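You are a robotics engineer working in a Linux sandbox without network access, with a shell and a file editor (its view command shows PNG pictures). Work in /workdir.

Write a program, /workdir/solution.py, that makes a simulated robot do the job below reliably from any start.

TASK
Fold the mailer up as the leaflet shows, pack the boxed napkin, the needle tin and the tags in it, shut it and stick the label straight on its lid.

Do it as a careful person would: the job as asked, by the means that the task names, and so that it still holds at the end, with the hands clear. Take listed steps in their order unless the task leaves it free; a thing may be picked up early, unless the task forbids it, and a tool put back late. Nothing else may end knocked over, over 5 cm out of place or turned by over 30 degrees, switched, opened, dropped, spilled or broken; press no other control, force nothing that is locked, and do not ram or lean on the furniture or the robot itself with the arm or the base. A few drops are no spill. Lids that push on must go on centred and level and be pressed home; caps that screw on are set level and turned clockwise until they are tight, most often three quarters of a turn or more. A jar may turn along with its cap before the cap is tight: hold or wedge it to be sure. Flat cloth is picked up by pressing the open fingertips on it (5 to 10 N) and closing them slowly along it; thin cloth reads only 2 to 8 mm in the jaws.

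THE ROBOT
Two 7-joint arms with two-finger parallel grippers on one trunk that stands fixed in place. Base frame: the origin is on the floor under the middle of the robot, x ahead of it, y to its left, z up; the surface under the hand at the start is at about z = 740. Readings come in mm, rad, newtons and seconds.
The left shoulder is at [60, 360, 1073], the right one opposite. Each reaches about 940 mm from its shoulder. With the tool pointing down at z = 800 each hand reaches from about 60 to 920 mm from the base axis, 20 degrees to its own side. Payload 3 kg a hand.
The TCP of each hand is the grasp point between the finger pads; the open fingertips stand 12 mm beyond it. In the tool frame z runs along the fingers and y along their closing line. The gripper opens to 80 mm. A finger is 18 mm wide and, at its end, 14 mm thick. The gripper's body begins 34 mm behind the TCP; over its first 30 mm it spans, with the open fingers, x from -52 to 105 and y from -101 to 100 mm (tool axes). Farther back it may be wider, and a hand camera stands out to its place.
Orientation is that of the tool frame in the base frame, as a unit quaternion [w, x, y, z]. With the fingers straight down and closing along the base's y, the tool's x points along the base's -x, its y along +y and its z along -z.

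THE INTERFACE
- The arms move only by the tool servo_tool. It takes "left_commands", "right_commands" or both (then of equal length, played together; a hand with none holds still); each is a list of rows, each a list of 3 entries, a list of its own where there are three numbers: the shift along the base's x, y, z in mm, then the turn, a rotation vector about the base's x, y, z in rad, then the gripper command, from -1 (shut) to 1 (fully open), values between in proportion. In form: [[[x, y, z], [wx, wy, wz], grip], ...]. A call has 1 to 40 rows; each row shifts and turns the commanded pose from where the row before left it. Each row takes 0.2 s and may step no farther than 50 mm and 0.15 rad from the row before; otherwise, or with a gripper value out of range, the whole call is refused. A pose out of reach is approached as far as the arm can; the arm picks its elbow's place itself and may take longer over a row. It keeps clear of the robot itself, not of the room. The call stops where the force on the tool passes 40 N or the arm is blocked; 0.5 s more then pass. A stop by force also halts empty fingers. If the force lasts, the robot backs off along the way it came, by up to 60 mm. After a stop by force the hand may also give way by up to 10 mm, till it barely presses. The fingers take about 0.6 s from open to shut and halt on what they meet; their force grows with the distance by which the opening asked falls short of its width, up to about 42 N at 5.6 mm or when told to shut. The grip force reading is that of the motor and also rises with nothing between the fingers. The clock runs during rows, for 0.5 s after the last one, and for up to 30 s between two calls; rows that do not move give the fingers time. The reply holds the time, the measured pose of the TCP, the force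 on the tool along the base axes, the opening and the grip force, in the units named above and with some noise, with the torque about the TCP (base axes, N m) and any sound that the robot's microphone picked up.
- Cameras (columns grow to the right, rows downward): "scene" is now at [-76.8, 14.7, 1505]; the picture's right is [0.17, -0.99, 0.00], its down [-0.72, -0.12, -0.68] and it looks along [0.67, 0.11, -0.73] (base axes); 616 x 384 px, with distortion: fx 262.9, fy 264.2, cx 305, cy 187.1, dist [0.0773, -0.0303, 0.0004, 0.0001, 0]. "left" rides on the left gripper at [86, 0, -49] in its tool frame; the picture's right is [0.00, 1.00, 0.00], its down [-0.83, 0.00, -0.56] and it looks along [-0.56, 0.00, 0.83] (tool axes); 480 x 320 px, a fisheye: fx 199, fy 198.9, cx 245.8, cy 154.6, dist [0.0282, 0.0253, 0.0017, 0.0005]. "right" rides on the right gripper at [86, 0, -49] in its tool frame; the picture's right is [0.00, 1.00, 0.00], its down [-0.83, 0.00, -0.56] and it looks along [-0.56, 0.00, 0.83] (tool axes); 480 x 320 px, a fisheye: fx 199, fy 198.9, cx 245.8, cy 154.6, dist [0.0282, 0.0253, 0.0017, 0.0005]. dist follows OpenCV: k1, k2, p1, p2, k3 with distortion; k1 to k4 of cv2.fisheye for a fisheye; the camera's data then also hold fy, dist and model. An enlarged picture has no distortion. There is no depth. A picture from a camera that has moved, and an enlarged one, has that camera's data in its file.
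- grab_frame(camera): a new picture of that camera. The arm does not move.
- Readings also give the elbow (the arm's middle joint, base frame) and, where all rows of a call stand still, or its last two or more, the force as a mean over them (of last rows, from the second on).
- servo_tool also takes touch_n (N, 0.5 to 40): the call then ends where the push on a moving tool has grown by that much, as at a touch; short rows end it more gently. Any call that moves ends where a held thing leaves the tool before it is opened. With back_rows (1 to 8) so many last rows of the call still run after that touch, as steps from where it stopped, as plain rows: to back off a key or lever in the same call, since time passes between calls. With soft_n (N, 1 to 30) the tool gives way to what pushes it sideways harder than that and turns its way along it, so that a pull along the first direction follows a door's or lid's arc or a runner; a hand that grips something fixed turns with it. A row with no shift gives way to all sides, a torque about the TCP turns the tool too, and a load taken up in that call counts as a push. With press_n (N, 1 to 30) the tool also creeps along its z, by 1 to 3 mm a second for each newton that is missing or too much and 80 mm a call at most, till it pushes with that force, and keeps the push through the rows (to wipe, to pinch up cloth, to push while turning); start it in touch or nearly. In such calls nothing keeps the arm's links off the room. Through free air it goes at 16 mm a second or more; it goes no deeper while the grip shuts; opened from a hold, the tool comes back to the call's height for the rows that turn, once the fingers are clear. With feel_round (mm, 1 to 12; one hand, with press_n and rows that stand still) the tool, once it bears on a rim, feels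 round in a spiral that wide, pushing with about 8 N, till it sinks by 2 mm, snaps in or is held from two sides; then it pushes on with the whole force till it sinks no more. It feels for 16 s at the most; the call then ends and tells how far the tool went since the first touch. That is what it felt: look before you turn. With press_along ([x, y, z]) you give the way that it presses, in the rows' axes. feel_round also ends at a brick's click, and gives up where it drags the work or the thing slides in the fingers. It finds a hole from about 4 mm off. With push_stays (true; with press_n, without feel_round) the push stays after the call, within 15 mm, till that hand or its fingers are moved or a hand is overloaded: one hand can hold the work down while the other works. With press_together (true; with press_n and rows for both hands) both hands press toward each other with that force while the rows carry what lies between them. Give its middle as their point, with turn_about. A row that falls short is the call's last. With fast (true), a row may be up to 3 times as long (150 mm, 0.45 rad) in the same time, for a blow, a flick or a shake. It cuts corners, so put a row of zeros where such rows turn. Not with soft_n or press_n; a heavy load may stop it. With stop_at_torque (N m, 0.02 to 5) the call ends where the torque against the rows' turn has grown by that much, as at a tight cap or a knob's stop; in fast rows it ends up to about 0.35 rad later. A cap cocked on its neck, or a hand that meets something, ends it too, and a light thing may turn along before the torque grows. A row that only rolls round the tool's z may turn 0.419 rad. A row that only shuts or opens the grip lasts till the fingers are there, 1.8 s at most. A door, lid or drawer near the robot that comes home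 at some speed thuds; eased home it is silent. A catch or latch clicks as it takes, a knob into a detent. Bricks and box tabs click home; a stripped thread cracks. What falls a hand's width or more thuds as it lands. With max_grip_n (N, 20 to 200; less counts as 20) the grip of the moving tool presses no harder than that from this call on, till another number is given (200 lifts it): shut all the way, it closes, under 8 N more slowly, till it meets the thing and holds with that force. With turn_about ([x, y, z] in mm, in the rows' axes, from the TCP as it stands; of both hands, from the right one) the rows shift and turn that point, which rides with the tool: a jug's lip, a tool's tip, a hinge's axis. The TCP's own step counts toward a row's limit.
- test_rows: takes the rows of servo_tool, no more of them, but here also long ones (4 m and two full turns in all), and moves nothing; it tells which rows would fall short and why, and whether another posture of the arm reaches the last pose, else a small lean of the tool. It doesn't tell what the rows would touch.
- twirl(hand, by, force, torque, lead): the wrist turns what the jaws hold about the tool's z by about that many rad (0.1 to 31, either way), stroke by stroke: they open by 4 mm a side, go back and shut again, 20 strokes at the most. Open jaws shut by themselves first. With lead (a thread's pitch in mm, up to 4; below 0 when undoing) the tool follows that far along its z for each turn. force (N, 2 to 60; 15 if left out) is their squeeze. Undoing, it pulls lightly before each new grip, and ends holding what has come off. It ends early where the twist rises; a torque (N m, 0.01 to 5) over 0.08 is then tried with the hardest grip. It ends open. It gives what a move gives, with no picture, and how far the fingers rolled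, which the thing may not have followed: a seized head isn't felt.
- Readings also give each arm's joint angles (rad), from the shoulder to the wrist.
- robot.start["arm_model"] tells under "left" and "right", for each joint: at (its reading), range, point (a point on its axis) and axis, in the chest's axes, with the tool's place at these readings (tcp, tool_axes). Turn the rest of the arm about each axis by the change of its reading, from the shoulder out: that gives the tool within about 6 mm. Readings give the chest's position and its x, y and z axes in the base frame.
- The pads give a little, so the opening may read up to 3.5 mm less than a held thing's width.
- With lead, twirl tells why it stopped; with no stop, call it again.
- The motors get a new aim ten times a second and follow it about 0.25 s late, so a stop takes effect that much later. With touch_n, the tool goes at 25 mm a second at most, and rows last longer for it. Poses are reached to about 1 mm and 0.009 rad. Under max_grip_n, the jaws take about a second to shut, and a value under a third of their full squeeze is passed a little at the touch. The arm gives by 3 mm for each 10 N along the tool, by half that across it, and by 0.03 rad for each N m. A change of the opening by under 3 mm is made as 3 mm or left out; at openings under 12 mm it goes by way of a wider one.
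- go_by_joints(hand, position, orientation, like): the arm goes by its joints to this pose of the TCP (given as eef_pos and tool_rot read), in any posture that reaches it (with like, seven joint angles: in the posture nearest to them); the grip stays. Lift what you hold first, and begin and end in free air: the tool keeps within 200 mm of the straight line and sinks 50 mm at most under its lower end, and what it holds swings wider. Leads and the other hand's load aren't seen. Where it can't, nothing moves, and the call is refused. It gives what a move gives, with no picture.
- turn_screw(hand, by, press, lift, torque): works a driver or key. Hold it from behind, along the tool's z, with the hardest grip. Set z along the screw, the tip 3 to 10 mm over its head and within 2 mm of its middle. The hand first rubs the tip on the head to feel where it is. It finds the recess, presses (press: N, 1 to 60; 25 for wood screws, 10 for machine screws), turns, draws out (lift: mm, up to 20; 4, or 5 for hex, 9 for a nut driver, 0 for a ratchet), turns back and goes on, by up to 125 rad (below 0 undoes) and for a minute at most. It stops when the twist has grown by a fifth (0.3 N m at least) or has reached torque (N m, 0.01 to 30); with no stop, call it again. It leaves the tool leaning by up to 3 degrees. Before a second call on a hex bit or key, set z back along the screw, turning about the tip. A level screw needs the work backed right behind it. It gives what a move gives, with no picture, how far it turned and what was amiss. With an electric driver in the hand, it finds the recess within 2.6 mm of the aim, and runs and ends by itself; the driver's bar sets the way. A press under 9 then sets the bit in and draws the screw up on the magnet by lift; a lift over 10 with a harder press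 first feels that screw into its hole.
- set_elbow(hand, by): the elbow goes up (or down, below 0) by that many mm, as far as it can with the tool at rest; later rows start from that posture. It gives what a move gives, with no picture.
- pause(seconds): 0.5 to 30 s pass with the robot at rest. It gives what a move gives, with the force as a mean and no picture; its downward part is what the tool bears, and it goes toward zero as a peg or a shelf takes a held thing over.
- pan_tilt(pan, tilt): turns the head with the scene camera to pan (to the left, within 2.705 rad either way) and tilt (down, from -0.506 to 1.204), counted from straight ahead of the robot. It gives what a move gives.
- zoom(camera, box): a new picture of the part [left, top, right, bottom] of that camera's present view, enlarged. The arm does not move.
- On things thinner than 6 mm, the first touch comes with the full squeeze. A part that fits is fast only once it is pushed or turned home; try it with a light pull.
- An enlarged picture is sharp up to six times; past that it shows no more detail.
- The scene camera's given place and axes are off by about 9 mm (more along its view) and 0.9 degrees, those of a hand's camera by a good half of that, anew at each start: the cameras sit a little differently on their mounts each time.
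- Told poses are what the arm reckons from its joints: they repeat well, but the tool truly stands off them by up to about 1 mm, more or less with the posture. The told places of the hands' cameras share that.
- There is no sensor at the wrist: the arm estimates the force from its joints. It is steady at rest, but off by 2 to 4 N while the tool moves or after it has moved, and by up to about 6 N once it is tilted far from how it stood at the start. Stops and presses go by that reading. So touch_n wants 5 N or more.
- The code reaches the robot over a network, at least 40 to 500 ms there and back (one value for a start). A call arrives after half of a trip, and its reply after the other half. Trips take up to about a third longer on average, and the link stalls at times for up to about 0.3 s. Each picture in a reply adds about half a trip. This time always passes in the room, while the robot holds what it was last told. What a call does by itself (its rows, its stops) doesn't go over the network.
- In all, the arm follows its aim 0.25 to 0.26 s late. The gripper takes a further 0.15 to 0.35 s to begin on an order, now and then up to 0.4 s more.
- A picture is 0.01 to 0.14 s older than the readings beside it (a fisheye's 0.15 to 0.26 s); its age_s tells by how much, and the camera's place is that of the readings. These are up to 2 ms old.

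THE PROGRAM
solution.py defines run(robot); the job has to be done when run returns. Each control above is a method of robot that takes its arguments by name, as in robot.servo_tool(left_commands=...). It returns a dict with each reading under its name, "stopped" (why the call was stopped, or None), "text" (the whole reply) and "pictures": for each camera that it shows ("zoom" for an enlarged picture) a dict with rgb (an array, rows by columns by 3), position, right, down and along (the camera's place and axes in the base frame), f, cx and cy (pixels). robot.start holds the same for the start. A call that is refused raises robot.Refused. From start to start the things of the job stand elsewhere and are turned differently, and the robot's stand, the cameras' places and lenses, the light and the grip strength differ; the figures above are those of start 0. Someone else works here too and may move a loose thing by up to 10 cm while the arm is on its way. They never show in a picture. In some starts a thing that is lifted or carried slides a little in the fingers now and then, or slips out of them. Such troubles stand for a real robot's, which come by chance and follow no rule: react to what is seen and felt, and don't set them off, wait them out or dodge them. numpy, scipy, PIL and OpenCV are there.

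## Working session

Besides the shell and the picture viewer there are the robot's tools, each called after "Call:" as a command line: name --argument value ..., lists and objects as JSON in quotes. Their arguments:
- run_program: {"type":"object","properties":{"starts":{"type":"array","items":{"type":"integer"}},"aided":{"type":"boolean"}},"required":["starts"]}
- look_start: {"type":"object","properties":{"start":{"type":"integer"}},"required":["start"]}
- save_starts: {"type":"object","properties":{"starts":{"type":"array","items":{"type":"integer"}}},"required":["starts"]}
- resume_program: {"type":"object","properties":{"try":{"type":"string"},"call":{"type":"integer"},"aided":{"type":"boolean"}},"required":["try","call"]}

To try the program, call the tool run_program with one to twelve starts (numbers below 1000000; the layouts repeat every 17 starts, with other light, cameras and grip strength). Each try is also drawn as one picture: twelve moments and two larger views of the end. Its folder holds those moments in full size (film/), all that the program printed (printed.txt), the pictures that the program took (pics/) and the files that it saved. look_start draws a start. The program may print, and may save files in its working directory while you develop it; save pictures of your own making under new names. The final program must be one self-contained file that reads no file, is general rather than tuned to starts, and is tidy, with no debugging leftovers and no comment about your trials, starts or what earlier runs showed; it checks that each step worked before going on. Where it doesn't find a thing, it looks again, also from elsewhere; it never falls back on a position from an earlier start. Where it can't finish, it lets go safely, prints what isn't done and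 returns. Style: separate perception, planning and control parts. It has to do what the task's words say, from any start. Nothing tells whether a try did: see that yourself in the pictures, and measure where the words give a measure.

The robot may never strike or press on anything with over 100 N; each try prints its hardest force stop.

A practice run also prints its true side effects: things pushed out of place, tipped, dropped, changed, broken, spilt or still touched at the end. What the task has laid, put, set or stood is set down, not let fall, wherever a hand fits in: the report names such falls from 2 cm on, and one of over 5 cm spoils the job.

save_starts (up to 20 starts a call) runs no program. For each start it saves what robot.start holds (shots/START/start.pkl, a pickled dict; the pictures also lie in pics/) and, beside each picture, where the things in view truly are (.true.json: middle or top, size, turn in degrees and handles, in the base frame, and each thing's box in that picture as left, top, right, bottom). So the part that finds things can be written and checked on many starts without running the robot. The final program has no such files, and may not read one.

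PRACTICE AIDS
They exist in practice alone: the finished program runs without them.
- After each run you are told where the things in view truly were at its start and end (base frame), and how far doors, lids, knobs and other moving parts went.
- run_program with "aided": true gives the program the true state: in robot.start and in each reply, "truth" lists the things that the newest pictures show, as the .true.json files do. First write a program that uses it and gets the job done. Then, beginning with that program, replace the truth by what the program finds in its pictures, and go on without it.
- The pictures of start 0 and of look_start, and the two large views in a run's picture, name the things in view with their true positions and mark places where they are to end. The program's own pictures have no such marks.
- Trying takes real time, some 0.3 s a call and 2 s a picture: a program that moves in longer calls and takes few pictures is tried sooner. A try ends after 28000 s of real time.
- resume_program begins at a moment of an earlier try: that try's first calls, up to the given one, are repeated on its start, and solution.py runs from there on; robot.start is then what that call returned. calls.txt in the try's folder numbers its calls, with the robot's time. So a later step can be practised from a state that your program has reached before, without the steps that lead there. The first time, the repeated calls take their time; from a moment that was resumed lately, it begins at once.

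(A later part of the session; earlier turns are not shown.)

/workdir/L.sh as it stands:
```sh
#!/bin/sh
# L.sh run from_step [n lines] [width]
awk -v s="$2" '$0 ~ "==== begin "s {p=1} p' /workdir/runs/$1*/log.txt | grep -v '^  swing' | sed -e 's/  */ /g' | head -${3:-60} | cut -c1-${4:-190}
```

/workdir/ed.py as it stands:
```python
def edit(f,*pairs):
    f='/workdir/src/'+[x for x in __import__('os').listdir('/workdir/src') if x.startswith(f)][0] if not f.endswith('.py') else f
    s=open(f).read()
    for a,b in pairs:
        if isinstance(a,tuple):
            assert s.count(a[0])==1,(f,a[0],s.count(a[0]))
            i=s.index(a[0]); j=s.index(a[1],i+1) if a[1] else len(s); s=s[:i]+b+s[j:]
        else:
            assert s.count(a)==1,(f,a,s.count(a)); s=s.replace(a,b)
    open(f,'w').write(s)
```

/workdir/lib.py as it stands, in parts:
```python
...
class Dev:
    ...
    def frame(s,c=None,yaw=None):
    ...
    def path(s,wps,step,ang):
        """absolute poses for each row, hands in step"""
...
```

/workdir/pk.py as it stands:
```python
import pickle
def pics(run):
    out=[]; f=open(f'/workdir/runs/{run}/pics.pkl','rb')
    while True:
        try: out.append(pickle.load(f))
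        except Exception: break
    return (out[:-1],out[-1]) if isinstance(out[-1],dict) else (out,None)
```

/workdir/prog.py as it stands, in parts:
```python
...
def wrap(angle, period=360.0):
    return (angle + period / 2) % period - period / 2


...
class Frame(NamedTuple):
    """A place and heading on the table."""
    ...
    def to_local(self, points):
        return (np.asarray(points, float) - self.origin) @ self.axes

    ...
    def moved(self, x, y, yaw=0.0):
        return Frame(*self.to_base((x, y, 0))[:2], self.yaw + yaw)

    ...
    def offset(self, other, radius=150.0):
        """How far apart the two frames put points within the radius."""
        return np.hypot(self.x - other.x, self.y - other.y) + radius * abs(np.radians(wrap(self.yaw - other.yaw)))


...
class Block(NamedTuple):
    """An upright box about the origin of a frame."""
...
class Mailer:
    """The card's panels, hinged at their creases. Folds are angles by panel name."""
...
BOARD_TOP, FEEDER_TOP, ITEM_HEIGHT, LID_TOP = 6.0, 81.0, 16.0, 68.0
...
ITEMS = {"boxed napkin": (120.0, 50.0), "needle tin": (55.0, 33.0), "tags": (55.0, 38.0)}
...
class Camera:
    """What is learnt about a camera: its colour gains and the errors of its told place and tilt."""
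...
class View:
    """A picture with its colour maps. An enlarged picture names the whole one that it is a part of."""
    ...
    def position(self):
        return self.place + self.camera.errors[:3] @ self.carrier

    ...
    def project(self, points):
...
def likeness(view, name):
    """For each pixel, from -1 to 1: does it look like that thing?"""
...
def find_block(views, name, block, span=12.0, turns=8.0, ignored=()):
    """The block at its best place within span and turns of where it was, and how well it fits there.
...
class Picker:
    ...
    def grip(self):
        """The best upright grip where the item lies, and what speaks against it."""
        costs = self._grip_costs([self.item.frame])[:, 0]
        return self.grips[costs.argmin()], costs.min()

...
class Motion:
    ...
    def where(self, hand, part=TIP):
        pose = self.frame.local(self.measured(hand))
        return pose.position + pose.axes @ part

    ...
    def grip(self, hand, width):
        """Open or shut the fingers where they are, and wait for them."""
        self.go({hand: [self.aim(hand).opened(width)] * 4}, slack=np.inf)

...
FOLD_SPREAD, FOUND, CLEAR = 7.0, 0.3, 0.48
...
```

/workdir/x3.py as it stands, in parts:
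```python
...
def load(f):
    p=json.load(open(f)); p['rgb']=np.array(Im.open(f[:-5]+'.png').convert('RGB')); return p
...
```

```bash
cd /workdir && ./L.sh 109_start42 napkin 200 230 | awk '/==== begin needle/{exit} {print}' | grep -v -E "_spot.*(tin|tags)"; for r in runs/109_start*; do echo $r $(grep -E "^== (napkin|tags)" $r/log.txt | sed -e 's/.*napkin(/napkin(/' | cut -c1-80); done
```

```text
==== begin napkin
 hover:1585 t1162 r at(492,182,175) lag(0,0,0) F(0,2,1) w24 | 
 hover:1598 t1166 r at(620,-137,250) lag(0,0,0) F(-1,-1,0) w80 | lw94 rw98
 FIND _spot:1689 boxed napkin (683,-136,101) score 0.64 err[-1.9 1.9] yaw-2.4 z14 0.0s
 FIND _spot:1690 boxed napkin (681,-136,99) score 0.59 err[-1.9 -0.3] yaw-0.2 z14 0.1s
 FIND _spot:1691 boxed napkin (683,-136,101) score 0.64 err[-1.6 1.5] yaw-2.3 z14 0.0s
 hover:1598 t1177 r at(84,0,177) lag(0,0,0) F(0,0,2) w0 | L-88 rw98
 FIND still_there:1717 boxed napkin (683,-136,99) score 0.82 err[-1.6 1. ] yaw0.2 z14 0.0s
 _descend:2133 t1181 r at(84,0,39) lag(0,-1,0) F(0,1,1) w0 | L-88 rw98
 FIND still_there:1717 boxed napkin (680,-136,103) score 0.50 err[-2.1 -1.4] yaw-3.7 z14 0.0s
 _descend:2135 t1184 r at(84,0,10) lag(0,0,0) F(1,1,2) w0 | L-88 rw98
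 _shift:2150 t1187 r at(-12,0,10) lag(0,0,0) F(1,2,0) w0 | rw98
 _shift:2151 t1188 r at(-6,-1,10) lag(-1,-1,0) F(0,0,2) w0 | rw98
 hover:1585 t1190 r at(683,-141,177) lag(-1,0,1) F(0,1,0) w0 | lw94 rw98
 hover:1598 t1197 r at(641,-219,250) lag(0,0,0) F(-1,2,0) w80 | lw94
 FIND _spot:1689 boxed napkin (695,-219,96) score 0.73 err[-2.5 -0.9] yaw1.8 z14 0.0s
 FIND _spot:1690 boxed napkin (694,-219,96) score 0.72 err[-2.6 -1.2] yaw1.7 z14 0.1s
 FIND _spot:1691 boxed napkin (695,-219,96) score 0.72 err[-2.6 -1.1] yaw1.8 z14 0.0s
 hover:1598 t1203 r at(-20,0,175) lag(0,0,0) F(0,1,1) w70 | lw94
 FIND still_there:1717 boxed napkin (696,-223,98) score 0.84 err[ 2.3 -0.3] yaw-0.2 z14 0.0s
 _descend:2133 t1207 r at(-21,0,40) lag(-1,0,0) F(1,0,2) w70 | lw94
 FIND still_there:1717 boxed napkin (696,-226,99) score 0.70 err[ 4.7 -1.1] yaw-0.8 z14 0.0s
 _descend:2135 t1210 r at(-20,0,12) lag(0,0,0) F(0,0,1) w70 | lw94
 _take:2176 t1211 r at(-20,0,12) lag(0,0,0) F(0,0,0) w49 | lw94
 _set_in:2195 t1214 r at(-21,0,175) lag(-1,0,0) F(0,0,0) w49 | lw94
 hover:1598 t1218 r at(20,0,175) lag(0,0,0) F(-1,0,-1) w49 | L-88 lw94 rw98 napkin(-3,0,174)y0.0t4
 SEE see:1663 1 (543,201,-70) sup 124 mis 0.04 err[ 1.8 -3.5] yaw0.1 rw95/98 lw94/94 L-90/-88
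 approach:1606 t1221 r at(20,-1,105) lag(0,-1,0) F(0,0,0) w49 | L-88 rw98 napkin(-3,0,105)y0.0t4
 SEE see:1663 1 (543,200,-70) sup 109 mis 0.08 err[ 1.1 -3.6] yaw-0.1 rw99/98 L-90/-88
 approach:1608 t1223 r at(20,0,80) lag(0,0,0) F(1,0,1) w49 | L-88 rw98 napkin(-3,0,80)y0.0t4
 FIND _centred:2188 boxed napkin (543,187,-72) score 0.41 err[-16.7 3.7] yaw2.4 z80 0.0s
 _set_in:2200 t1227 r at(6,4,34) lag(0,-1,0) F(-1,-1,1) w49 | napkin(-16,3,33)y2.0t4
 _set_in:2201 t1228 r at(6,4,25) lag(0,0,0) F(-1,-1,0) w49 | napkin(-16,3,24)y1.0t4
 _set_in:2203 t1230 r at(7,4,25) lag(0,0,1) F(-1,0,0) w54 | napkin(-16,4,11)y0.0
 _set_in:2206 t1232 r at(7,4,25) lag(0,0,0) F(-1,0,0) w38 | napkin(-16,4,11)y0.0
 hover:1585 t1234 r at(7,4,176) lag(0,0,1) F(-1,-1,0) w38 | L-86 lw94 rw98 napkin(-16,4,11)y0.0
 hover:1598 t1236 r at(0,0,175) lag(0,0,0) F(0,0,1) w38 | L-86 lw94 rw98 napkin(-16,4,11)y0.0
 FIND _in_box:2214 boxed napkin (544,213,-68) score 0.48 err[-5.1 -1.7] yaw0.0 z11 0.0s
== napkin t1238.5 r2525 m186 (543,201,-70) L-86 lw94 rw98 napkin(-16,4,11)y0.0
runs/109_start39 napkin(4,-5,11)y0.0 napkin(4,-1,11)y0.0 le tin(-2,2,27)y1.0 tags(-1,1,43)y1.0
runs/109_start40 napkin(1,0,11)y0.0 napkin(-1,-3,11)y0.0 le tin(-4,1,27)y1.0 tags(-3,-1,43)y2.0
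runs/109_start41
runs/109_start42 napkin(-16,4,11)y0.0 napkin(-18,1,11)y0.0 le tin(-1,3,27)y0.0 tags(2,0,43)y0.0
runs/109_start43 napkin(4,0,11)y-1.0 napkin(3,2,11)y-1.0 le tin(0,5,27)y1.0 tags(-1,1,43)y1.0
runs/109_start44 napkin(2,4,11)y0.0 napkin(2,3,11)y0.0 le tin(2,1,27)y1.0 tags(1,-1,43)y0.0
runs/109_start45
runs/109_start46 napkin(-9,1,11)y0.0 napkin(-11,2,11)y0.0 le tin(0,2,27)y1.0 tags(-1,0,43)y0.0
runs/109_start47
runs/109_start48 napkin(2,1,11)y0.0 napkin(2,2,11)y0.0 le tin(1,4,27)y0.0 tags(-1,0,43)y0.0
runs/109_start49 napkin(2,1,11)y0.0 napkin(2,2,11)y0.0 le tin(-4,2,27)y0.0 tags(-3,1,43)y0.0
runs/109_start50 napkin(0,1,11)y0.0 napkin(0,1,11)y0.0 le tin(1,3,27)y1.0 tags(1,1,43)y0.0
```

```bash
cd /workdir && grep -h -E "FIND (_centred|_in_box.*napkin)" runs/10[6-9]_start*/log.txt runs/09[5-9]_start*/log.txt | cut -c1-150; grep -n "FIND _centred" -B1 runs/109_start46/log.txt | cut -c1-200; grep -E "grab_frame" runs/109_start42/calls.txt | awk '$2>1200 && $2<1240'
```

```text
  FIND _centred:2157 boxed napkin (479,202,-88) score 0.62 err[2.7 3.9] yaw1.5 z83 0.0s
  FIND _in_box:2183 boxed napkin (489,192,-84) score 0.62 err[-4.8 -0.6] yaw0.4 z11 0.0s
  FIND _centred:2157 boxed napkin (536,197,-74) score 0.38 err[0.3 5.2] yaw-0.7 z77 0.0s
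  FIND _in_box:2183 boxed napkin (549,198,-75) score 0.68 err[-4.1 -2.9] yaw-0.5 z11 0.0s
  FIND _centred:2157 boxed napkin (469,192,-94) score 0.38 err[1.7 3.4] yaw-0.7 z80 0.0s
  FIND _in_box:2183 boxed napkin (482,184,-95) score 0.51 err[ 2.8 -3.5] yaw0.1 z11 0.0s
  FIND _centred:2157 boxed napkin (537,206,-76) score 0.52 err[1.8 3.5] yaw1.0 z83 0.0s
  FIND _in_box:2183 boxed napkin (548,197,-73) score 0.67 err[-4.1 -0.9] yaw-1.0 z11 0.0s
  FIND _centred:2157 boxed napkin (587,199,-72) score 0.63 err[-1.   2.6] yaw2.1 z82 0.0s
  FIND _in_box:2183 boxed napkin (594,193,-69) score 0.56 err[-9.  -1.9] yaw-1.2 z11 0.0s
  FIND _centred:2157 boxed napkin (547,196,-71) score 0.42 err[-1.2  3.9] yaw0.4 z77 0.0s
  FIND _in_box:2183 boxed napkin (559,192,-69) score 0.64 err[-5.1 -1.4] yaw0.2 z11 0.0s
  FIND _centred:2188 boxed napkin (505,201,-90) score 0.48 err[ 3.6 -4.1] yaw0.5 z83 0.0s
  FIND _in_box:2214 boxed napkin (498,192,-90) score 0.54 err[-4.4 -3. ] yaw0.1 z11 0.0s
  FIND _centred:2188 boxed napkin (533,215,-89) score 0.72 err[0.4 0.2] yaw0.1 z83 0.0s
  FIND _in_box:2214 boxed napkin (537,211,-89) score 0.56 err[ 4.7 -3.7] yaw-0.2 z11 0.0s
  FIND _centred:2188 boxed napkin (543,187,-72) score 0.41 err[-16.7   3.7] yaw2.4 z80 0.0s
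  FIND _in_box:2214 boxed napkin (544,213,-68) score 0.48 err[-5.1 -1.7] yaw0.0 z11 0.0s
  FIND _centred:2188 boxed napkin (568,203,-58) score 0.67 err[ 3.3 -2.5] yaw-2.3 z82 0.0s
  FIND _in_box:2214 boxed napkin (572,196,-59) score 0.58 err[-3.2 -2.3] yaw-0.7 z11 0.0s
  FIND _centred:2188 boxed napkin (460,223,-90) score 0.49 err[2.  4.9] yaw-0.1 z82 0.0s
  FIND _in_box:2214 boxed napkin (470,210,-89) score 0.57 err[-6.3 -0.7] yaw0.4 z11 0.0s
  FIND _centred:2188 boxed napkin (529,197,-89) score 0.52 err[-10.6   0.4] yaw-0.2 z82 0.0s
  FIND _in_box:2214 boxed napkin (525,210,-90) score 0.61 err[-5.4  4.3] yaw0.9 z11 0.0s
  FIND _centred:2188 boxed napkin (529,244,-58) score 0.63 err[ 1.7 -2.1] yaw-1.4 z82 0.0s
  FIND _in_box:2214 boxed napkin (530,236,-59) score 0.59 err[-5.8  2.5] yaw0.3 z11 0.0s
  FIND _centred:2188 boxed napkin (503,199,-87) score 0.50 err[ 0.6 -1.7] yaw-2.2 z81 0.0s
  FIND _in_box:2214 boxed napkin (504,192,-89) score 0.57 err[-6.5 -1.8] yaw-0.1 z11 0.0s
  FIND _centred:2188 boxed napkin (477,202,-89) score 0.48 err[ 2.7 -3.6] yaw-0.6 z81 0.0s
  FIND _in_box:2214 boxed napkin (476,195,-90) score 0.56 err[-4.7 -2.3] yaw-0.4 z11 0.0s
  FIND _centred:2048 boxed napkin (469,207,-85) score 0.61 err[ 1.2 -0.6] yaw-2.5 z82 0.0s
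  FIND _in_box:2072 boxed napkin (470,200,-87) score 0.56 err[-6.6 -1.7] yaw-0.2 z11 0.0s
  FIND _centred:2048 boxed napkin (594,199,-71) score 0.39 err[ 0.  -3.1] yaw0.6 z76 0.0s
  FIND _in_box:2072 boxed napkin (593,194,-69) score 0.59 err[-4.2  0.3] yaw-0.6 z11 0.0s
  FIND _centred:2084 boxed napkin (539,203,-64) score 0.53 err[ 4.1 -0.2] yaw-0.2 z82 0.0s
  FIND _in_box:2108 boxed napkin (543,196,-64) score 0.53 err[-3.3  0.6] yaw0.1 z11 0.0s
  FIND _centred:2084 boxed napkin (554,191,-67) score 0.70 err[-0.1 -1.3] yaw-2.4 z83 0.0s
  FIND _in_box:2108 boxed napkin (556,188,-74) score 0.58 err[-6.2 -2.9] yaw-0.4 z11 0.0s
  FIND _centred:2084 boxed napkin (506,190,-93) score 0.31 err[-19.1  11.9] yaw3.2 z11 0.0s
  FIND _in_box:2108 boxed napkin (519,205,-89) score 0.64 err[-3.3  0.5] yaw-0.8 z11 0.0s
  FIND _centred:2084 boxed napkin (538,200,-76) score 0.70 err[2.2 3.6] yaw1.4 z82 0.0s
  FIND _in_box:2108 boxed napkin (543,196,-75) score 0.76 err[-2.3 -0.2] yaw0.2 z11 0.0s
  FIND _centred:2126 boxed napkin (535,206,-67) score 0.58 err[1.6 4.1] yaw1.1 z83 0.0s
  FIND _in_box:2152 boxed napkin (546,197,-64) score 0.61 err[-5.6 -0.5] yaw-0.5 z11 0.0s
647-  approach:1608          t1285 r at(20,0,80) lag(0,0,0) F(1,2,0) w49 | L-85 rw97 napkin(-2,1,82)y0.0
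648:  FIND _centred:2188 boxed napkin (529,197,-89) score 0.52 err[-10.6   0.4] yaw-0.2 z82 0.0s
659 1204.7 s grab_frame
662 1207.9 s grab_frame
669 1219.2 s grab_frame
672 1221.9 s grab_frame
675 1224.6 s grab_frame
684 1237.3 s grab_frame
```

```bash
cd /workdir && grep -E "grab_frame" runs/109_start46/calls.txt | awk '$2>1283 && $2<1290'; grep -E "grab_frame" runs/109_start40/calls.txt | tail -40 | head -3; cat sheet.py | head -20; c=$(grep -E "grab_frame" runs/109_start46/calls.txt | awk '$2>1285 && $2<1289{print $1}' | head -1); python3 sheet.py runs/109_start42/pics/675_right.png runs/109_start46/pics/${c}_right.png runs/109_start42/pics/684_right.png runs/109_start42/pics/669_right.png -w 720 -c 2 -g 1.2
```

```text
718 1283.6 s grab_frame
721 1286.3 s grab_frame
555 1053.0 s grab_frame
565 1072.6 s grab_frame
570 1081.0 s grab_frame
import sys, cv2, numpy as np
def sheet(files,out,cols=3,w=480,rot=False,gain=1.0):
    ims=[]
    for f in files:
        im=cv2.imread(f)
        if rot: im=im[::-1,::-1].copy()
        h=int(im.shape[0]*w/im.shape[1]); im=cv2.resize(im,(w,h),interpolation=cv2.INTER_AREA if w<im.shape[1] else cv2.INTER_CUBIC)
        im=np.clip(im*gain,0,255).astype(np.uint8)
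        cv2.putText(im,f.split('/')[-1][:-4],(4,14),0,0.45,(0,255,255),1)
        ims.append(im)
    rows=[]
    for i in range(0,len(ims),cols):
        r=ims[i:i+cols]; H=max(x.shape[0] for x in r)
        r=[np.vstack([x,np.zeros((H-x.shape[0],w,3),np.uint8)]) for x in r]
        while len(r)<cols: r.append(np.zeros((H,w,3),np.uint8))
        rows.append(np.hstack(r))
    cv2.imwrite(out,np.vstack(rows))
if __name__=='__main__':
    import argparse
    a=argparse.ArgumentParser(); a.add_argument('files',nargs='+'); a.add_argument('-o',default='/workdir/view/s.png'); a.add_argument('-c',type=int,default=3); a.add_argument('-w',type=int,default=480); a.add_argument('-r',action='store_true'); a.add_argument('-g',type=float,default=1.0)[ WARN:0@0.010] global loadsave.cpp:275 findDecoder imread_('runs/109_start42/pics/675_right.png'): can't open/read file: check file path/integrity
Traceback (most recent call last):
  File "/workdir/sheet.py", line 21, in <module>
    a=a.parse_args(); sheet(a.files,a.o,a.c,a.w,a.r,a.g)
                      ~~~~~^^^^^^^^^^^^^^^^^^^^^^^^^^^^^
  File "/workdir/sheet.py", line 7, in sheet
    h=int(im.shape[0]*w/im.shape[1]); im=cv2.resize(im,(w,h),interpolation=cv2.INTER_AREA if w<im.shape[1] else cv2.INTER_CUBIC)
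          ^^^^^^^^
AttributeError: 'NoneType' object has no attribute 'shape'
```

View /workdir/view/s.png

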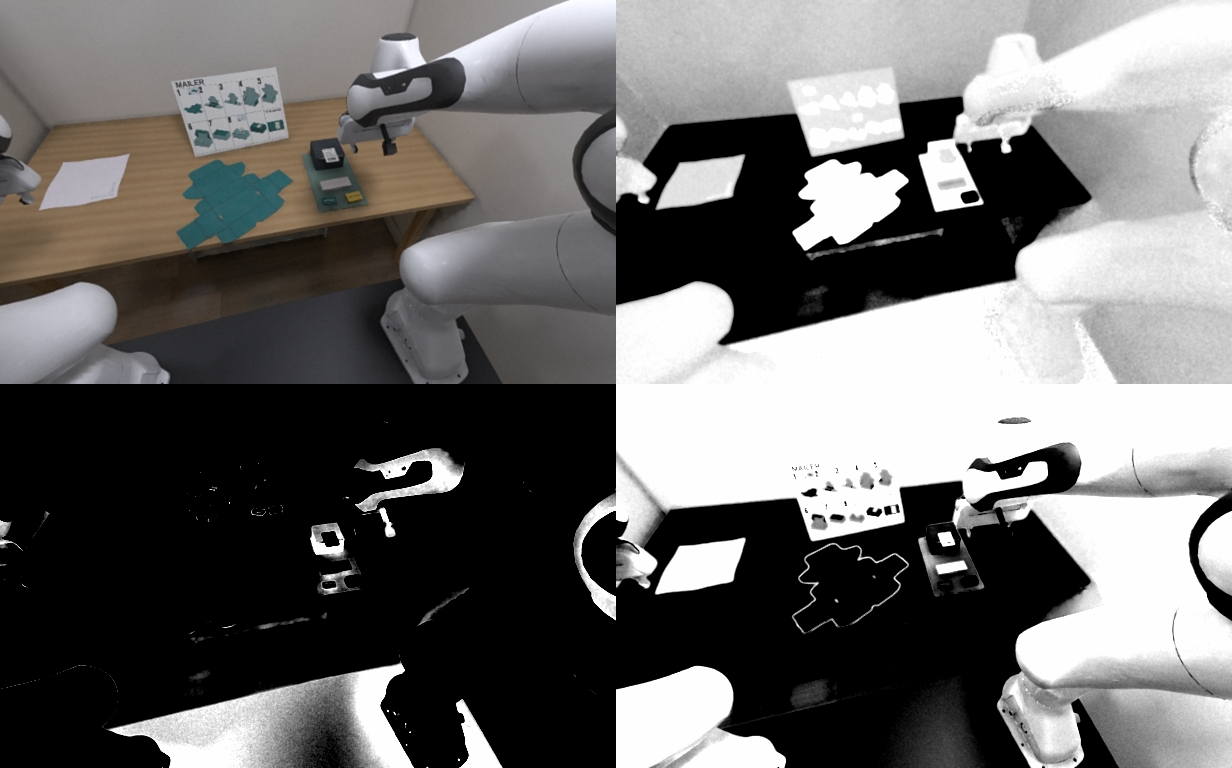

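```bash
cd /workdir && cat dev.py | head -120; python3 - <<'E'
import pk
P,last=pk.pics('109_start42'); print(len(P), type(P[0]), [type(x) for x in P[0]], None if last is None else last.keys())
E
```

```text
import resource, pickle, os, sys, traceback, json, time
np.set_printoptions(precision=1, suppress=True, linewidth=200)
CFG=json.load(open('/workdir/cfg.json'))
NAMES={'front':'mailer front wall','back':'mailer back wall','lid':'mailer lid','tuck':'mailer tuck flap'}
for s_ in HANDS:
    for a_,b_ in (('outer','outer wall'),('top','wall top'),('inner','inner wall'),('front ear','front ear'),('back ear','back ear'),('wing','lid wing')): NAMES[f'{s_} {a_}']=f'mailer {s_} {b_}'
SHORT=lambda n:''.join(w[0] for w in n.split()) if ' ' in n else n[0].upper()
T={}; FRESH=set(); LOG=open('log.txt','w'); PICS=open('pics.pkl','wb')
def log(*a): print(*a,file=LOG,flush=True)
def both(*a): print(*a,flush=True); log(*a)
def I(v): return '('+','.join('%d'%round(x) for x in v)+')'
def caller():
    for f in traceback.extract_stack()[::-1][2:]:
        if f.filename.endswith('solution.py') and f.name not in('go','grip','_play','call','_creep','rise','views','pause','<listcomp>','swing'): return f'{f.name}:{f.lineno}'
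    return 'exp'
def angles(all_=False): return ' '.join(f"{SHORT(k)}{T[n]['now']:.{int(k in('front','back') and 86<T[n]['now']<93)}f}" for k,n in NAMES.items() if n in T and (all_ or not B or len(B[0].fixed)<12 or k in('lid','tuck','left wing','right wing')) and (all_ or n in FRESH) and abs(T[n]['now'])>1.5)
_call=Motion.call
def call(self,control,**kw):
    r=_call(self,control,**kw)
    if 'pictures' in r and r['pictures']: pickle.dump((control,kw,r['pictures'],r.get('truth'),r.get('time')),PICS)
    if r.get('truth') is not None: FRESH.clear()
    for t in r.get('truth') or []: T[t['name']]=t; FRESH.add(t['name'])
    if control=='go_by_joints': log('  swing',caller(),kw['hand'][0],'t%.0f'%r['time'],I(kw['position']),np.array(r[kw['hand']+'_joint angles']))
    if control not in('grab_frame','zoom'):
        extra=[l[:150] for l in r['text'].split('\n') if not l.startswith(('time','left_','right_','chest','head pan','left joints allow','right joints allow','stops so far'))]
        if extra: log('   !',caller(),extra)
        if r['stopped']: log('   STOP',caller(),r['stopped'][:70])
    return r
Motion.call=call
_go=Motion.go
def go(self,moves,*a,**k):
    try: return _go(self,moves,*a,**k)
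    finally: log(f"  {caller():22s} t{self.state['time']:.0f}",*[f"{h[0]} at{I(self.where(h))} lag{I((self.measured(h).position-self.aims[h].position)@self.frame.axes)} F{I(self.force(h))} w{self.width(h):.0f}" for h in moves],'|',angles()+(things(B[0]) if B else ''))
B=[]
Motion.go=go
_fit=fit_mailer
def fit_mailer(views,frame,folds,loose=None,**k):
    s=_fit(views,frame,folds,loose,**k); e=''
    if 'mailer' in T: m=T['mailer']; e='err%s yaw%.1f'%(s.frame.to_local(m['centre'])[:2],wrap(m['yaw']-s.frame.yaw))+('' if 'mailer' in FRESH else '(old)')
    log('  SEE',caller(),len(views),I(s.frame),'sup',s.support,'mis %.2f'%s.misfit,e,' '.join(f"{SHORT(n)}{s.folds[n]:.0f}/{T[NAMES[n]]['now']:.0f}" for n in loose or {} if NAMES[n] in FRESH))
    return s
_fb=find_block
def find_block(views,name,block,*a,**k):
    t0=time.time(); b,sc=_fb(views,name,block,*a,**k); e=''
    if name in T: m=T[name]; e='err%s yaw%.1f z%.0f'%(b.frame.to_local(m['centre'])[:2],wrap(m['yaw']-b.frame.yaw,180),m['centre'][2]-740)+('' if name in FRESH else '(old)')
    log('  FIND',caller(),name,I(b.frame),'score %.2f'%sc,e,'%.1fs'%(time.time()-t0)); return b,sc
def things(b):
    out=''
    for n in (*ITEMS,'label'):
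        if n in T and b.mailer:
            m=T[n]; p=b.mailer.to_local(m['centre'])
            if np.hypot(*p[:2])<160: out+=f" {n[-6:]}{I(p)}y{wrap(m['yaw']-T['mailer']['yaw'],180):.1f}"+(f"t{m['tilt']:.0f}" if m.get('tilt',0)>2 else '')
    return out
def key(st): return '/workdir/state/n_%.1f_%.0f_%.0f.pkl'%(st['time'],*[np.sum(st[h+'_eef_pos'])/3 for h in HANDS])
SAVED=('mailer','folds','seen_folds','things')
def save(b,name):
    b.motion.pause(0.5); room=b.planner.room.__dict__
    plain=lambda v:('B',tuple(v.frame),*v[1:]) if isinstance(v,Block) else ('F',*v) if isinstance(v,Frame) else {k:plain(x) for k,x in v.items()} if isinstance(v,dict) else v
    pickle.dump((name,{k:plain(v) for k,v in b.__dict__.items() if k not in('motion','eyes','planner','source')},room,{k:(c.gains,c.errors) for k,c in b.eyes.cameras.items()},b.eyes.scene.picture,{h:tuple(p) for h,p in b.motion.aims.items()},T),open(key(b.motion.state),'wb'))
def nearest(st):
    import glob
    me=np.array([st['time'],*[np.sum(st[h+'_eef_pos'])/3 for h in HANDS]])
    def d(f): return np.abs((np.array([float(v) for v in os.path.basename(f)[2:-4].split('_')[:3]])-me)*(0.15,1,1)).sum()
    f=min(glob.glob('/workdir/state/n_*.pkl'),key=d); log('state',f,d(f)); return f
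def load(robot):
    name,d,room,cams,scene,aims,t=pickle.load(open(nearest(robot.start),'rb')); T.update(t)
    rich=lambda v:Block(Frame(*v[1]),*v[2:]) if isinstance(v,tuple) and v[:1]==('B',) else Frame(*v[1:]) if isinstance(v,tuple) and v[:1]==('F',) else {k:rich(x) for k,x in v.items()} if isinstance(v,dict) else v
    robot.start['pictures']={k:scene for k in cams}; robot.start.setdefault('arm_model',pickle.load(open('/workdir/shots/0/start.pkl','rb'))['arm_model'])
    b=Bench(robot); b.__dict__.update({k:rich(v) for k,v in d.items()}); R=Room.__new__(Room); R.__dict__.update(room); b.planner=Planner(b.motion.arms,R,b.things)
    if name=='right_side' and not b.fixed:
        L=['front','back']+[f'{h} {p}' for h in HANDS for p in ('outer','top','inner','front ear','back ear')]; b.folds.update(dict.fromkeys(L,89.5)); b.fixed.update(L)
    for k,c in b.eyes.cameras.items(): c.gains,c.errors=cams[k]
    b.eyes.scene=View(b.eyes.cameras['scene'],scene); b.motion.aims={h:Pose(*p) for h,p in aims.items()}; b.motion.frame=b.mailer
    return b,name
_T=Trouble.__init__
def tinit(self,*a):
    _T(self,*a); log('  TROUBLE',a,[f'{f.name}:{f.lineno}' for f in traceback.extract_stack()[:-1] if f.filename.endswith('solution.py')][-6:],angles(True))
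Trouble.__init__=tinit
_lk=Bench.likeliest
def lk(self,views,st):
    r=_lk(self,views,st); sc=[int(agreement(views,self.mailer,{**self.folds,**a})) for a in st]
    log('  LIKE',caller(),*st[0],list(st[r].values()),'true',*['%.0f'%T.get(NAMES[p],{}).get('now',-999) for p in st[0]],{'/'.join(map(str,a.values())):v-max(sc) for a,v in zip(st,sc)}); return r
Bench.likeliest=lk
def run(robot):
    b,done=load(robot) if robot.start['time']>0 else (Bench(robot),None)
    if CFG.get('exp') and robot.start['time']>0:
        B.append(b); b.motion.aims={h:b.motion.measured(h).opened(b.motion.width(h)) for h in HANDS}; b.motion.call('zoom',camera='scene',box=[150,100,450,300])
        m=T['mailer']; b.mailer=b.motion.frame=Frame(*m['centre'][:2],m['yaw'])
        try: exec(open('/workdir/'+CFG['exp']).read(),{**globals(),'b':b,'motion':b.motion,'bench':b})
        except Trouble as e: both('trouble',e)
        b.eyes.enlarged(b.mailer.to_base((0,40,30)),200); both('end',angles(True),things(b)); return
    B.append(b); S=steps(b); names=[s.action.__name__ for s in S]; t0=time.time(); line=[]
    try:
        for step in [S[names.index(n)] for n in CFG.get('pre',[]) if done]+S[names.index(done)+1 if done else 0:]:
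            n=step.action.__name__; log('==== begin',n)
            if not perform(b,step,CFG.get('attempts',4)): both('FAILED',n); break
            save(b,n); log('==',n,'t%.1f'%b.motion.state['time'],'r%.0f'%(time.time()-t0),'m%d'%(resource.getrusage(0).ru_maxrss//1024),I(b.mailer),angles(),things(b))
            if n==CFG.get('stop'): break
        if n!=CFG.get('stop'): leave(b)
    finally:
        if b.mailer: b.eyes.enlarged(b.mailer.to_base((0,40,30)),200); both('end r%.0f'%(time.time()-t0),angles(True),things(b))
        pickle.dump({k:(c.gains,c.errors) for k,c in b.eyes.cameras.items()},PICS); PICS.flush()
154 <class 'tuple'> [<class 'str'>, <class 'dict'>, <class 'dict'>, <class 'list'>, <class 'NoneType'>] dict_keys(['scene', 'left', 'right'])
```

```bash
cd /workdir && cat > x4.py <<'E'
from prog import *
import pk,glob,pickle,os
D=[]
for d in sorted(glob.glob('runs/*_start*')):
    if int(d[5:8])<95 or not os.path.exists(d+'/pics.pkl') or os.path.getsize(d+'/pics.pkl')<1000: continue
    P,cams=pk.pics(d[5:])
    if not cams: continue
    held=[];inb=[]
    for c,kw,pics,tr,t in P:
        if kw.get('camera')!='right' or not tr: continue
        T={x['name']:x for x in tr}
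        if 'boxed napkin' in T and 'mailer' in T:
            m=Frame(*T['mailer']['centre'][:2],T['mailer']['yaw']); p=m.to_local(T['boxed napkin']['centre'])
            if np.hypot(*p[:2])<40 and 70<p[2]<92: held.append((pics['right'],T))
            if np.hypot(*p[:2])<40 and p[2]<20: inb.append((pics['right'],T))
    if held: D.append((d[5:],cams['right'],held[-1],inb[0] if inb else None))
pickle.dump(D,open('state/held.pkl','wb')); print([x[0] for x in D])
ims=[]
for n,(g,e),(p,T),inb in D:
    if n in('109_start42','109_start46','109_start40'):
        cam=Camera.__new__(Camera); cam.gains,cam.errors=g,e; v=View(cam,p)
        L=likeness(v,'boxed napkin')
        ims.append(np.hstack([p['rgb'][...,::-1],cv2.cvtColor(((L+1)*127).astype(np.uint8),cv2.COLOR_GRAY2BGR),inb[0]['rgb'][...,::-1]]))
cv2.imwrite('view/s.png',np.vstack(ims))
E
python3 x4.py
```

```text
['109_start39', '109_start40', '109_start42', '109_start43', '109_start44', '109_start46', '109_start48', '109_start49', '109_start50']
```

View /workdir/view/s.png

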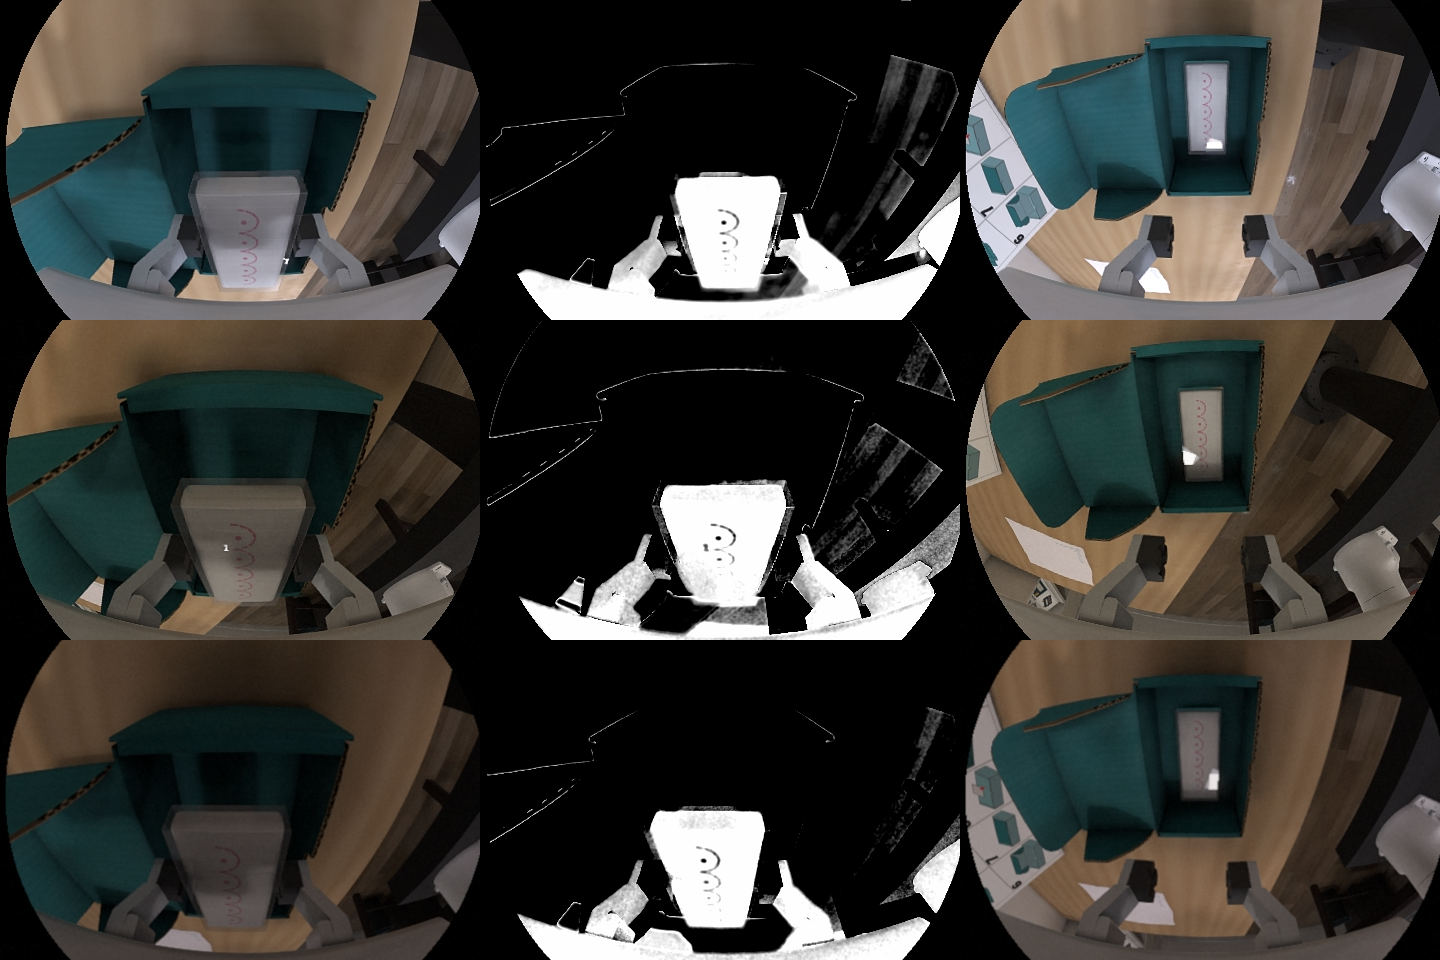

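```bash
cd /workdir && cat > x5.py <<'E'
from prog import *
import pickle
D=pickle.load(open('state/held.pkl','rb'))
def view(ge,p):
    cam=Camera.__new__(Camera); cam.gains,cam.errors=ge; return View(cam,p)
print(D[0][2][1]['boxed napkin'])
for dl,dw,db,dt in [(0,0,0,0),(6,6,0,0),(6,6,2,2),(6,6,2,4),(8,7,2,3),(10,8,2,3),(10,8,2,5),(4,6,3,3),(8,6,4,4)]:
  for k in (2,3):
    o=[]
    for d in D:
        p,T=d[k]; v=view(d[1],p); n=T['boxed napkin']; m=Frame(*T['mailer']['centre'][:2],T['mailer']['yaw'])
        z=n['centre'][2]-740
        b,s=find_block([v],'boxed napkin',Block(m,120-dl,50-dw,z-8+db,z+8-dt),span=25,turns=15)
        e=b.frame.to_local(n['centre']); o.append('%3.0f,%2.0f,%2.0f:%.0f'%(e[0],e[1],wrap(n['yaw']-b.frame.yaw,180),s*100))
    print((dl,dw,db,dt),k,' '.join(o))
E
python3 x5.py
```

```text
{'name': 'boxed napkin', 'centre': [501.0, 197.0, 823.0], 'size': [120.0, 50.0, 16.0], 'yaw': -90.0, 'tilt': 0, 'foot_top_z': [815.0, 831.0]}
(0, 0, 0, 0) 2   3,-4, 0:45  -0, 0,-0:70   6, 2,-4:54   4,-2,-2:67   2, 5, 1:53 -10, 0,-0:52   2,-2,-1:66   0, 1, 1:58   2,-3,-1:50
(0, 0, 0, 0) 3  -4,-3, 0:54   5,-3,-0:57   5,-2, 0:48  -3,-2,-1:59   4,-1, 1:57  -5, 4, 1:62  -6,-2,-1:61  -6,-2, 0:56  -5,-2,-0:56
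(6, 6, 0, 0) 2  -0,-1, 0:78  -2,-1,-1:84  -6, 1, 0:66   1,-0, 0:76  -1, 2,-0:82  -7, 3, 0:84  -1, 0,-0:84  -2, 1,-1:85  -1, 0, 0:95
(6, 6, 0, 0) 3   0,-1, 0:91   2,-2, 0:91  -2, 1, 0:77   0,-0,-0:94  -1, 2, 1:99  -0, 3, 1:87  -2, 0, 0:96  -3, 0, 0:91  -2, 0,-0:88
(6, 6, 2, 2) 2  -0, 0, 1:92  -3,-2,-0:75   2, 2,-2:75  -1, 1,-1:75  -3, 2, 1:84  -3, 3,-0:92  -2,-0,-0:80  -4,-0,-0:82  -0, 0, 0:92
(6, 6, 2, 2) 3   1,-1, 0:92   1,-2, 0:97   1, 1, 0:80   1,-0,-0:95  -1, 2, 1:99   0, 2, 1:88  -2, 0, 0:97  -2, 1, 0:93  -0, 0,-0:94
(6, 6, 2, 4) 2   1,-0, 0:93  -4,-2, 0:67   2, 2,-3:64  -1, 1, 0:68  -2, 2, 1:79  -3, 4,-1:70  -3, 1,-2:68  -3,-0, 1:73  -1, 0,-0:84
(6, 6, 2, 4) 3   1,-1, 0:92   1,-2, 1:96   2, 1,-0:81   2, 0,-0:95  -0, 2, 1:98   0, 2, 1:86  -0, 0,-0:97  -0, 1, 1:92   1,-0,-0:95
(8, 7, 2, 3) 2   0,-0, 0:95  -5,-2, 0:67   1, 2,-3:63  -2, 1, 0:67  -3, 2, 1:79  -4, 4,-1:69  -4, 1,-3:67  -5,-0, 1:74  -2, 1,-0:84
(8, 7, 2, 3) 3   1, 0, 0:84   1,-1, 1:96   1, 1,-1:80   1,-0,-0:95  -1, 2, 1:97   0, 2, 2:81  -1, 0,-0:95  -1, 1, 1:92   1,-0,-1:93
(10, 8, 2, 3) 2  -1, 1, 1:88  -6,-2, 1:59  -0, 4, 0:54  -3, 2,-0:59  -4, 1, 2:74  -5, 5,-1:60  -5, 2,-2:63  -6,-1, 2:67  -3, 1, 1:80
(10, 8, 2, 3) 3  -0, 1, 0:71   1,-1, 1:91   1, 1,-0:83   0, 1,-1:83  -0, 3, 1:85   2, 0, 0:66   1,-2, 0:75  -1, 2, 0:79   2, 1,-0:82
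(10, 8, 2, 5) 2  -2, 2, 1:64  -6,-3, 1:55  -0, 3, 2:50  -3, 3,-1:49  -4,-0, 1:56  -6, 6,-0:49  -5, 3,-0:50  -6, 5,-3:54  -2, 2,-0:64
(10, 8, 2, 5) 3  -0, 1, 0:64   0, 1, 0:77  -0, 3, 0:69   5, 2,-1:68   2, 3, 0:78   3, 0, 0:62   2,-2, 0:68   2, 3, 0:68   3, 2,-0:74
(4, 6, 3, 3) 2   1, 0, 0:94  -4,-2,-1:76   3, 2,-2:71  -1, 1,-1:73  -2, 2, 1:83  -3, 3, 0:84  -2, 1,-1:78  -4,-0, 1:81   1, 0, 1:92
(4, 6, 3, 3) 3   1,-0, 0:91   3,-2, 0:93   1, 1, 0:79   1,-0, 0:95  -0, 2, 1:97   0, 2, 1:86  -2, 0, 0:96  -2, 1, 0:93  -1,-0,-0:91
(8, 6, 4, 4) 2  -1, 0, 0:86  -6,-2, 0:67  -1, 2, 1:67  -4, 1, 0:68  -5, 2, 1:77   5, 4,-1:69  -5, 1,-1:69  -6,-0, 1:67  -2, 0,-0:83
(8, 6, 4, 4) 3   2,-1, 0:91   1,-2, 0:97   1, 1, 0:84   1,-0,-0:95  -0, 2, 1:99   1, 2, 1:87  -1, 0,-0:97  -1, 1, 0:92   2,-0,-0:95
```

```bash
cd /workdir && cat > x6.py <<'E'
from prog import *
import pk,glob,pickle,os
rows={}
for d in sorted(glob.glob('runs/109_start*')):
    P,cams=pk.pics(d[5:])
    cam=Camera.__new__(Camera); cam.gains,cam.errors=cams['right']
    k=0
    for c,kw,pics,tr,t in P:
        if kw.get('camera')!='right' or not tr: continue
        T={x['name']:x for x in tr}; n=T.get('boxed napkin')
        if not n or n['centre'][2]>760: continue
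        v=View(cam,pics['right']); F=Frame(*n['centre'][:2],n['yaw'])
        px=v.project(F.origin)
        if np.hypot(*(F.origin-v.position)[:2])>140 or 'mailer' in T and np.hypot(*(F.origin-T['mailer']['centre'])[:2])<100: continue
        z=n['centre'][2]-740; k+=1
        if k>5: break
        o=[]
        for dl,dw,db,dt in [(0,0,0,0),(6,6,2,2)]:
            b,s=find_block([v],'boxed napkin',Block(F.moved(2,-2,1),120-dl,50-dw,z-8+db,z+8-dt))
            e=b.frame.to_local(n['centre']); o.append('%3.0f,%2.0f,%2.0f:%.0f'%(e[0],e[1],wrap(n['yaw']-b.frame.yaw,180),s*100))
        print(d[-2:],'h%d'%(v.position[2]-740),*o,end=' | ')
    print()
E
python3 x6.py
```

```text
39 h228   2, 0,-1:10   7,-1,-11:10 | 39 h88  17, 1,-12:5  20, 5,-8:5 | 39 h300   1, 1, 1:87   2,-2, 0:75 | 39 h208   1,-2, 0:64  -1,-0, 0:87 | 39 h70   1,-3,-0:41  -1, 2,-0:62 | 
40 h241  -4,-1, 1:45   0, 2, 0:51 | 40 h101  -3,-1,13:11 -13, 2,12:11 | 40 h111 -19,-19,13:0 -19,-19,13:0 | 40 h207 -19,-19,13:0 -19,-19,13:0 | 40 h242 -18,19,-3:17 -17,23, 1:15 | 

42 h235 -14,-17,10:7 -18, 6,13:7 | 42 h95  18,-16,13:0  18,-16,13:0 | 42 h216  -2, 1, 1:81  -1,-0, 0:82 | 42 h77  -2,-2,-4:50   1, 2,-4:59 | 42 h308  -2,-1, 2:73  -0, 1,-0:87 | 
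43 h237  -3,-1, 0:83  -0, 2, 0:70 | 43 h102  -2,-1, 1:77   1, 1, 1:74 | 
44 h308  -3,17,-15:2 -19,-19,13:0 | 44 h329  -1, 1,-1:83  -0,-0, 0:86 | 44 h246 -19,-19,13:0 -19,-19,13:0 | 44 h106 -19,-19,13:0 -19,-19,13:0 | 44 h277  -2,-1,-0:94  -2, 2,-1:70 | 

46 h302  -6,-1, 1:28  -2, 2, 1:28 | 46 h273  -2,-1, 0:93  -3,-5, 0:62 | 46 h133   1,-1, 0:71  -2, 0, 0:75 | 46 h236   2,-2, 0:84  -1,-4, 0:75 | 46 h101   4,-3,-0:80  -0,-4, 0:84 | 
47 h311   1, 2, 1:85  -0, 1, 1:90 | 47 h311  -1, 1, 1:95  -0, 2, 1:90 | 47 h236  -1, 1, 1:92  -2, 2, 1:84 | 47 h100   1,-0, 3:77  -3, 1, 0:87 | 47 h235  -0, 1, 1:92  -1, 3, 1:77 | 
48 h245  -2, 1, 1:90   1,-2, 1:63 | 48 h109  -1, 1, 1:79   2,-1,-0:70 | 
49 h216  -1, 6,-1:57  -3, 3, 0:96 | 49 h77  -2, 0,-0:41  -4, 6,-1:76 | 49 h233  -1, 1,-0:83   2, 3,-0:75 | 49 h99   1, 0,-1:75   4, 3,-0:70 | 
50 h247   1, 1, 1:44   4, 3, 0:41 | 50 h107  -2,-2, 0:24   1, 1, 0:26 | 50 h117 -29, 6,13:0 -29, 5,13:0 | 50 h213 -29, 6,13:0 -29, 5,13:0 | 50 h319   2, 0, 1:83   0, 0, 1:87 | 
```

```bash
cd /workdir && python3 - <<'E'
from ed import edit
edit('p1',('''def resting(item, board):''','''def showing_in_box(name, frame, bottom):
    """The part of an item that shows against the card. The napkin's clear box does not."""
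    inset = 3.0 if name == "boxed napkin" else 0.0
    return Block(frame, *np.subtract(ITEMS[name], 2 * inset), bottom + inset / 2, bottom + ITEM_HEIGHT - inset / 2)


def resting(item, board):'''))
edit('p8',('''        bottom = self.motion.where("right")[2] - self.grip.DEPTH
        expected = Block(self.bench.mailer, *ITEMS[name], bottom, bottom + ITEM_HEIGHT)
''','''        expected = showing_in_box(name, self.bench.mailer, self.motion.where("right")[2] - self.grip.DEPTH)
'''),('if score < FOUND or block.frame.offset(expected.frame, 60) < 6:','if score < CLEAR or block.frame.offset(expected.frame, 60) < 6:'),
('''        bottom = Mailer.CARD + list(ITEMS).index(name) * ITEM_HEIGHT
        expected = Block(bench.mailer, *ITEMS[name], bottom, bottom + ITEM_HEIGHT)
''','''        expected = showing_in_box(name, bench.mailer, Mailer.CARD + list(ITEMS).index(name) * ITEM_HEIGHT)
'''))
E
for s in 39 40 41 42 43 44 46 47 48 49 50; do echo "-- $s"; ./L.sh 109_start$s right_ears 80 250 | awk '/==== begin left_side/{exit} /==== begin/{print} /_ears/' | grep -E "begin|_ears:19(8[89]|9[0-9])|_ears:20" | sed -e 's/ lw[0-9]*//; s/ rw[0-9]*//; s/ T[0-9]*//; s/ L-[0-9]*//' | awk '{print}' | head -0; done; grep -n "ear.over()\|ear.leaning_out\|ear.quarter\|ear.release" prog.py runs/109_start41/solution.py
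```

```text
-- 39
-- 40
-- 41
-- 42
-- 43
-- 44
-- 46
-- 47
-- 48
-- 49
-- 50
prog.py:1995:                motion.go({hand: ear.leaning_out()}, step=10)
prog.py:1999:            motion.go({hand: ear.quarter()}, turn_step=0.1)
prog.py:2000:            motion.go({hand: ear.over()}, step=4, slack=8)
prog.py:2002:            motion.go({hand: ear.release()}, step=10)
runs/109_start41/solution.py:1985:                motion.go({hand: ear.leaning_out()}, step=10)
runs/109_start41/solution.py:1989:            motion.go({hand: ear.quarter()}, turn_step=0.1)
runs/109_start41/solution.py:1990:            motion.go({hand: ear.over()}, step=4, slack=8)
runs/109_start41/solution.py:1992:            motion.go({hand: ear.release()}, step=10)
```

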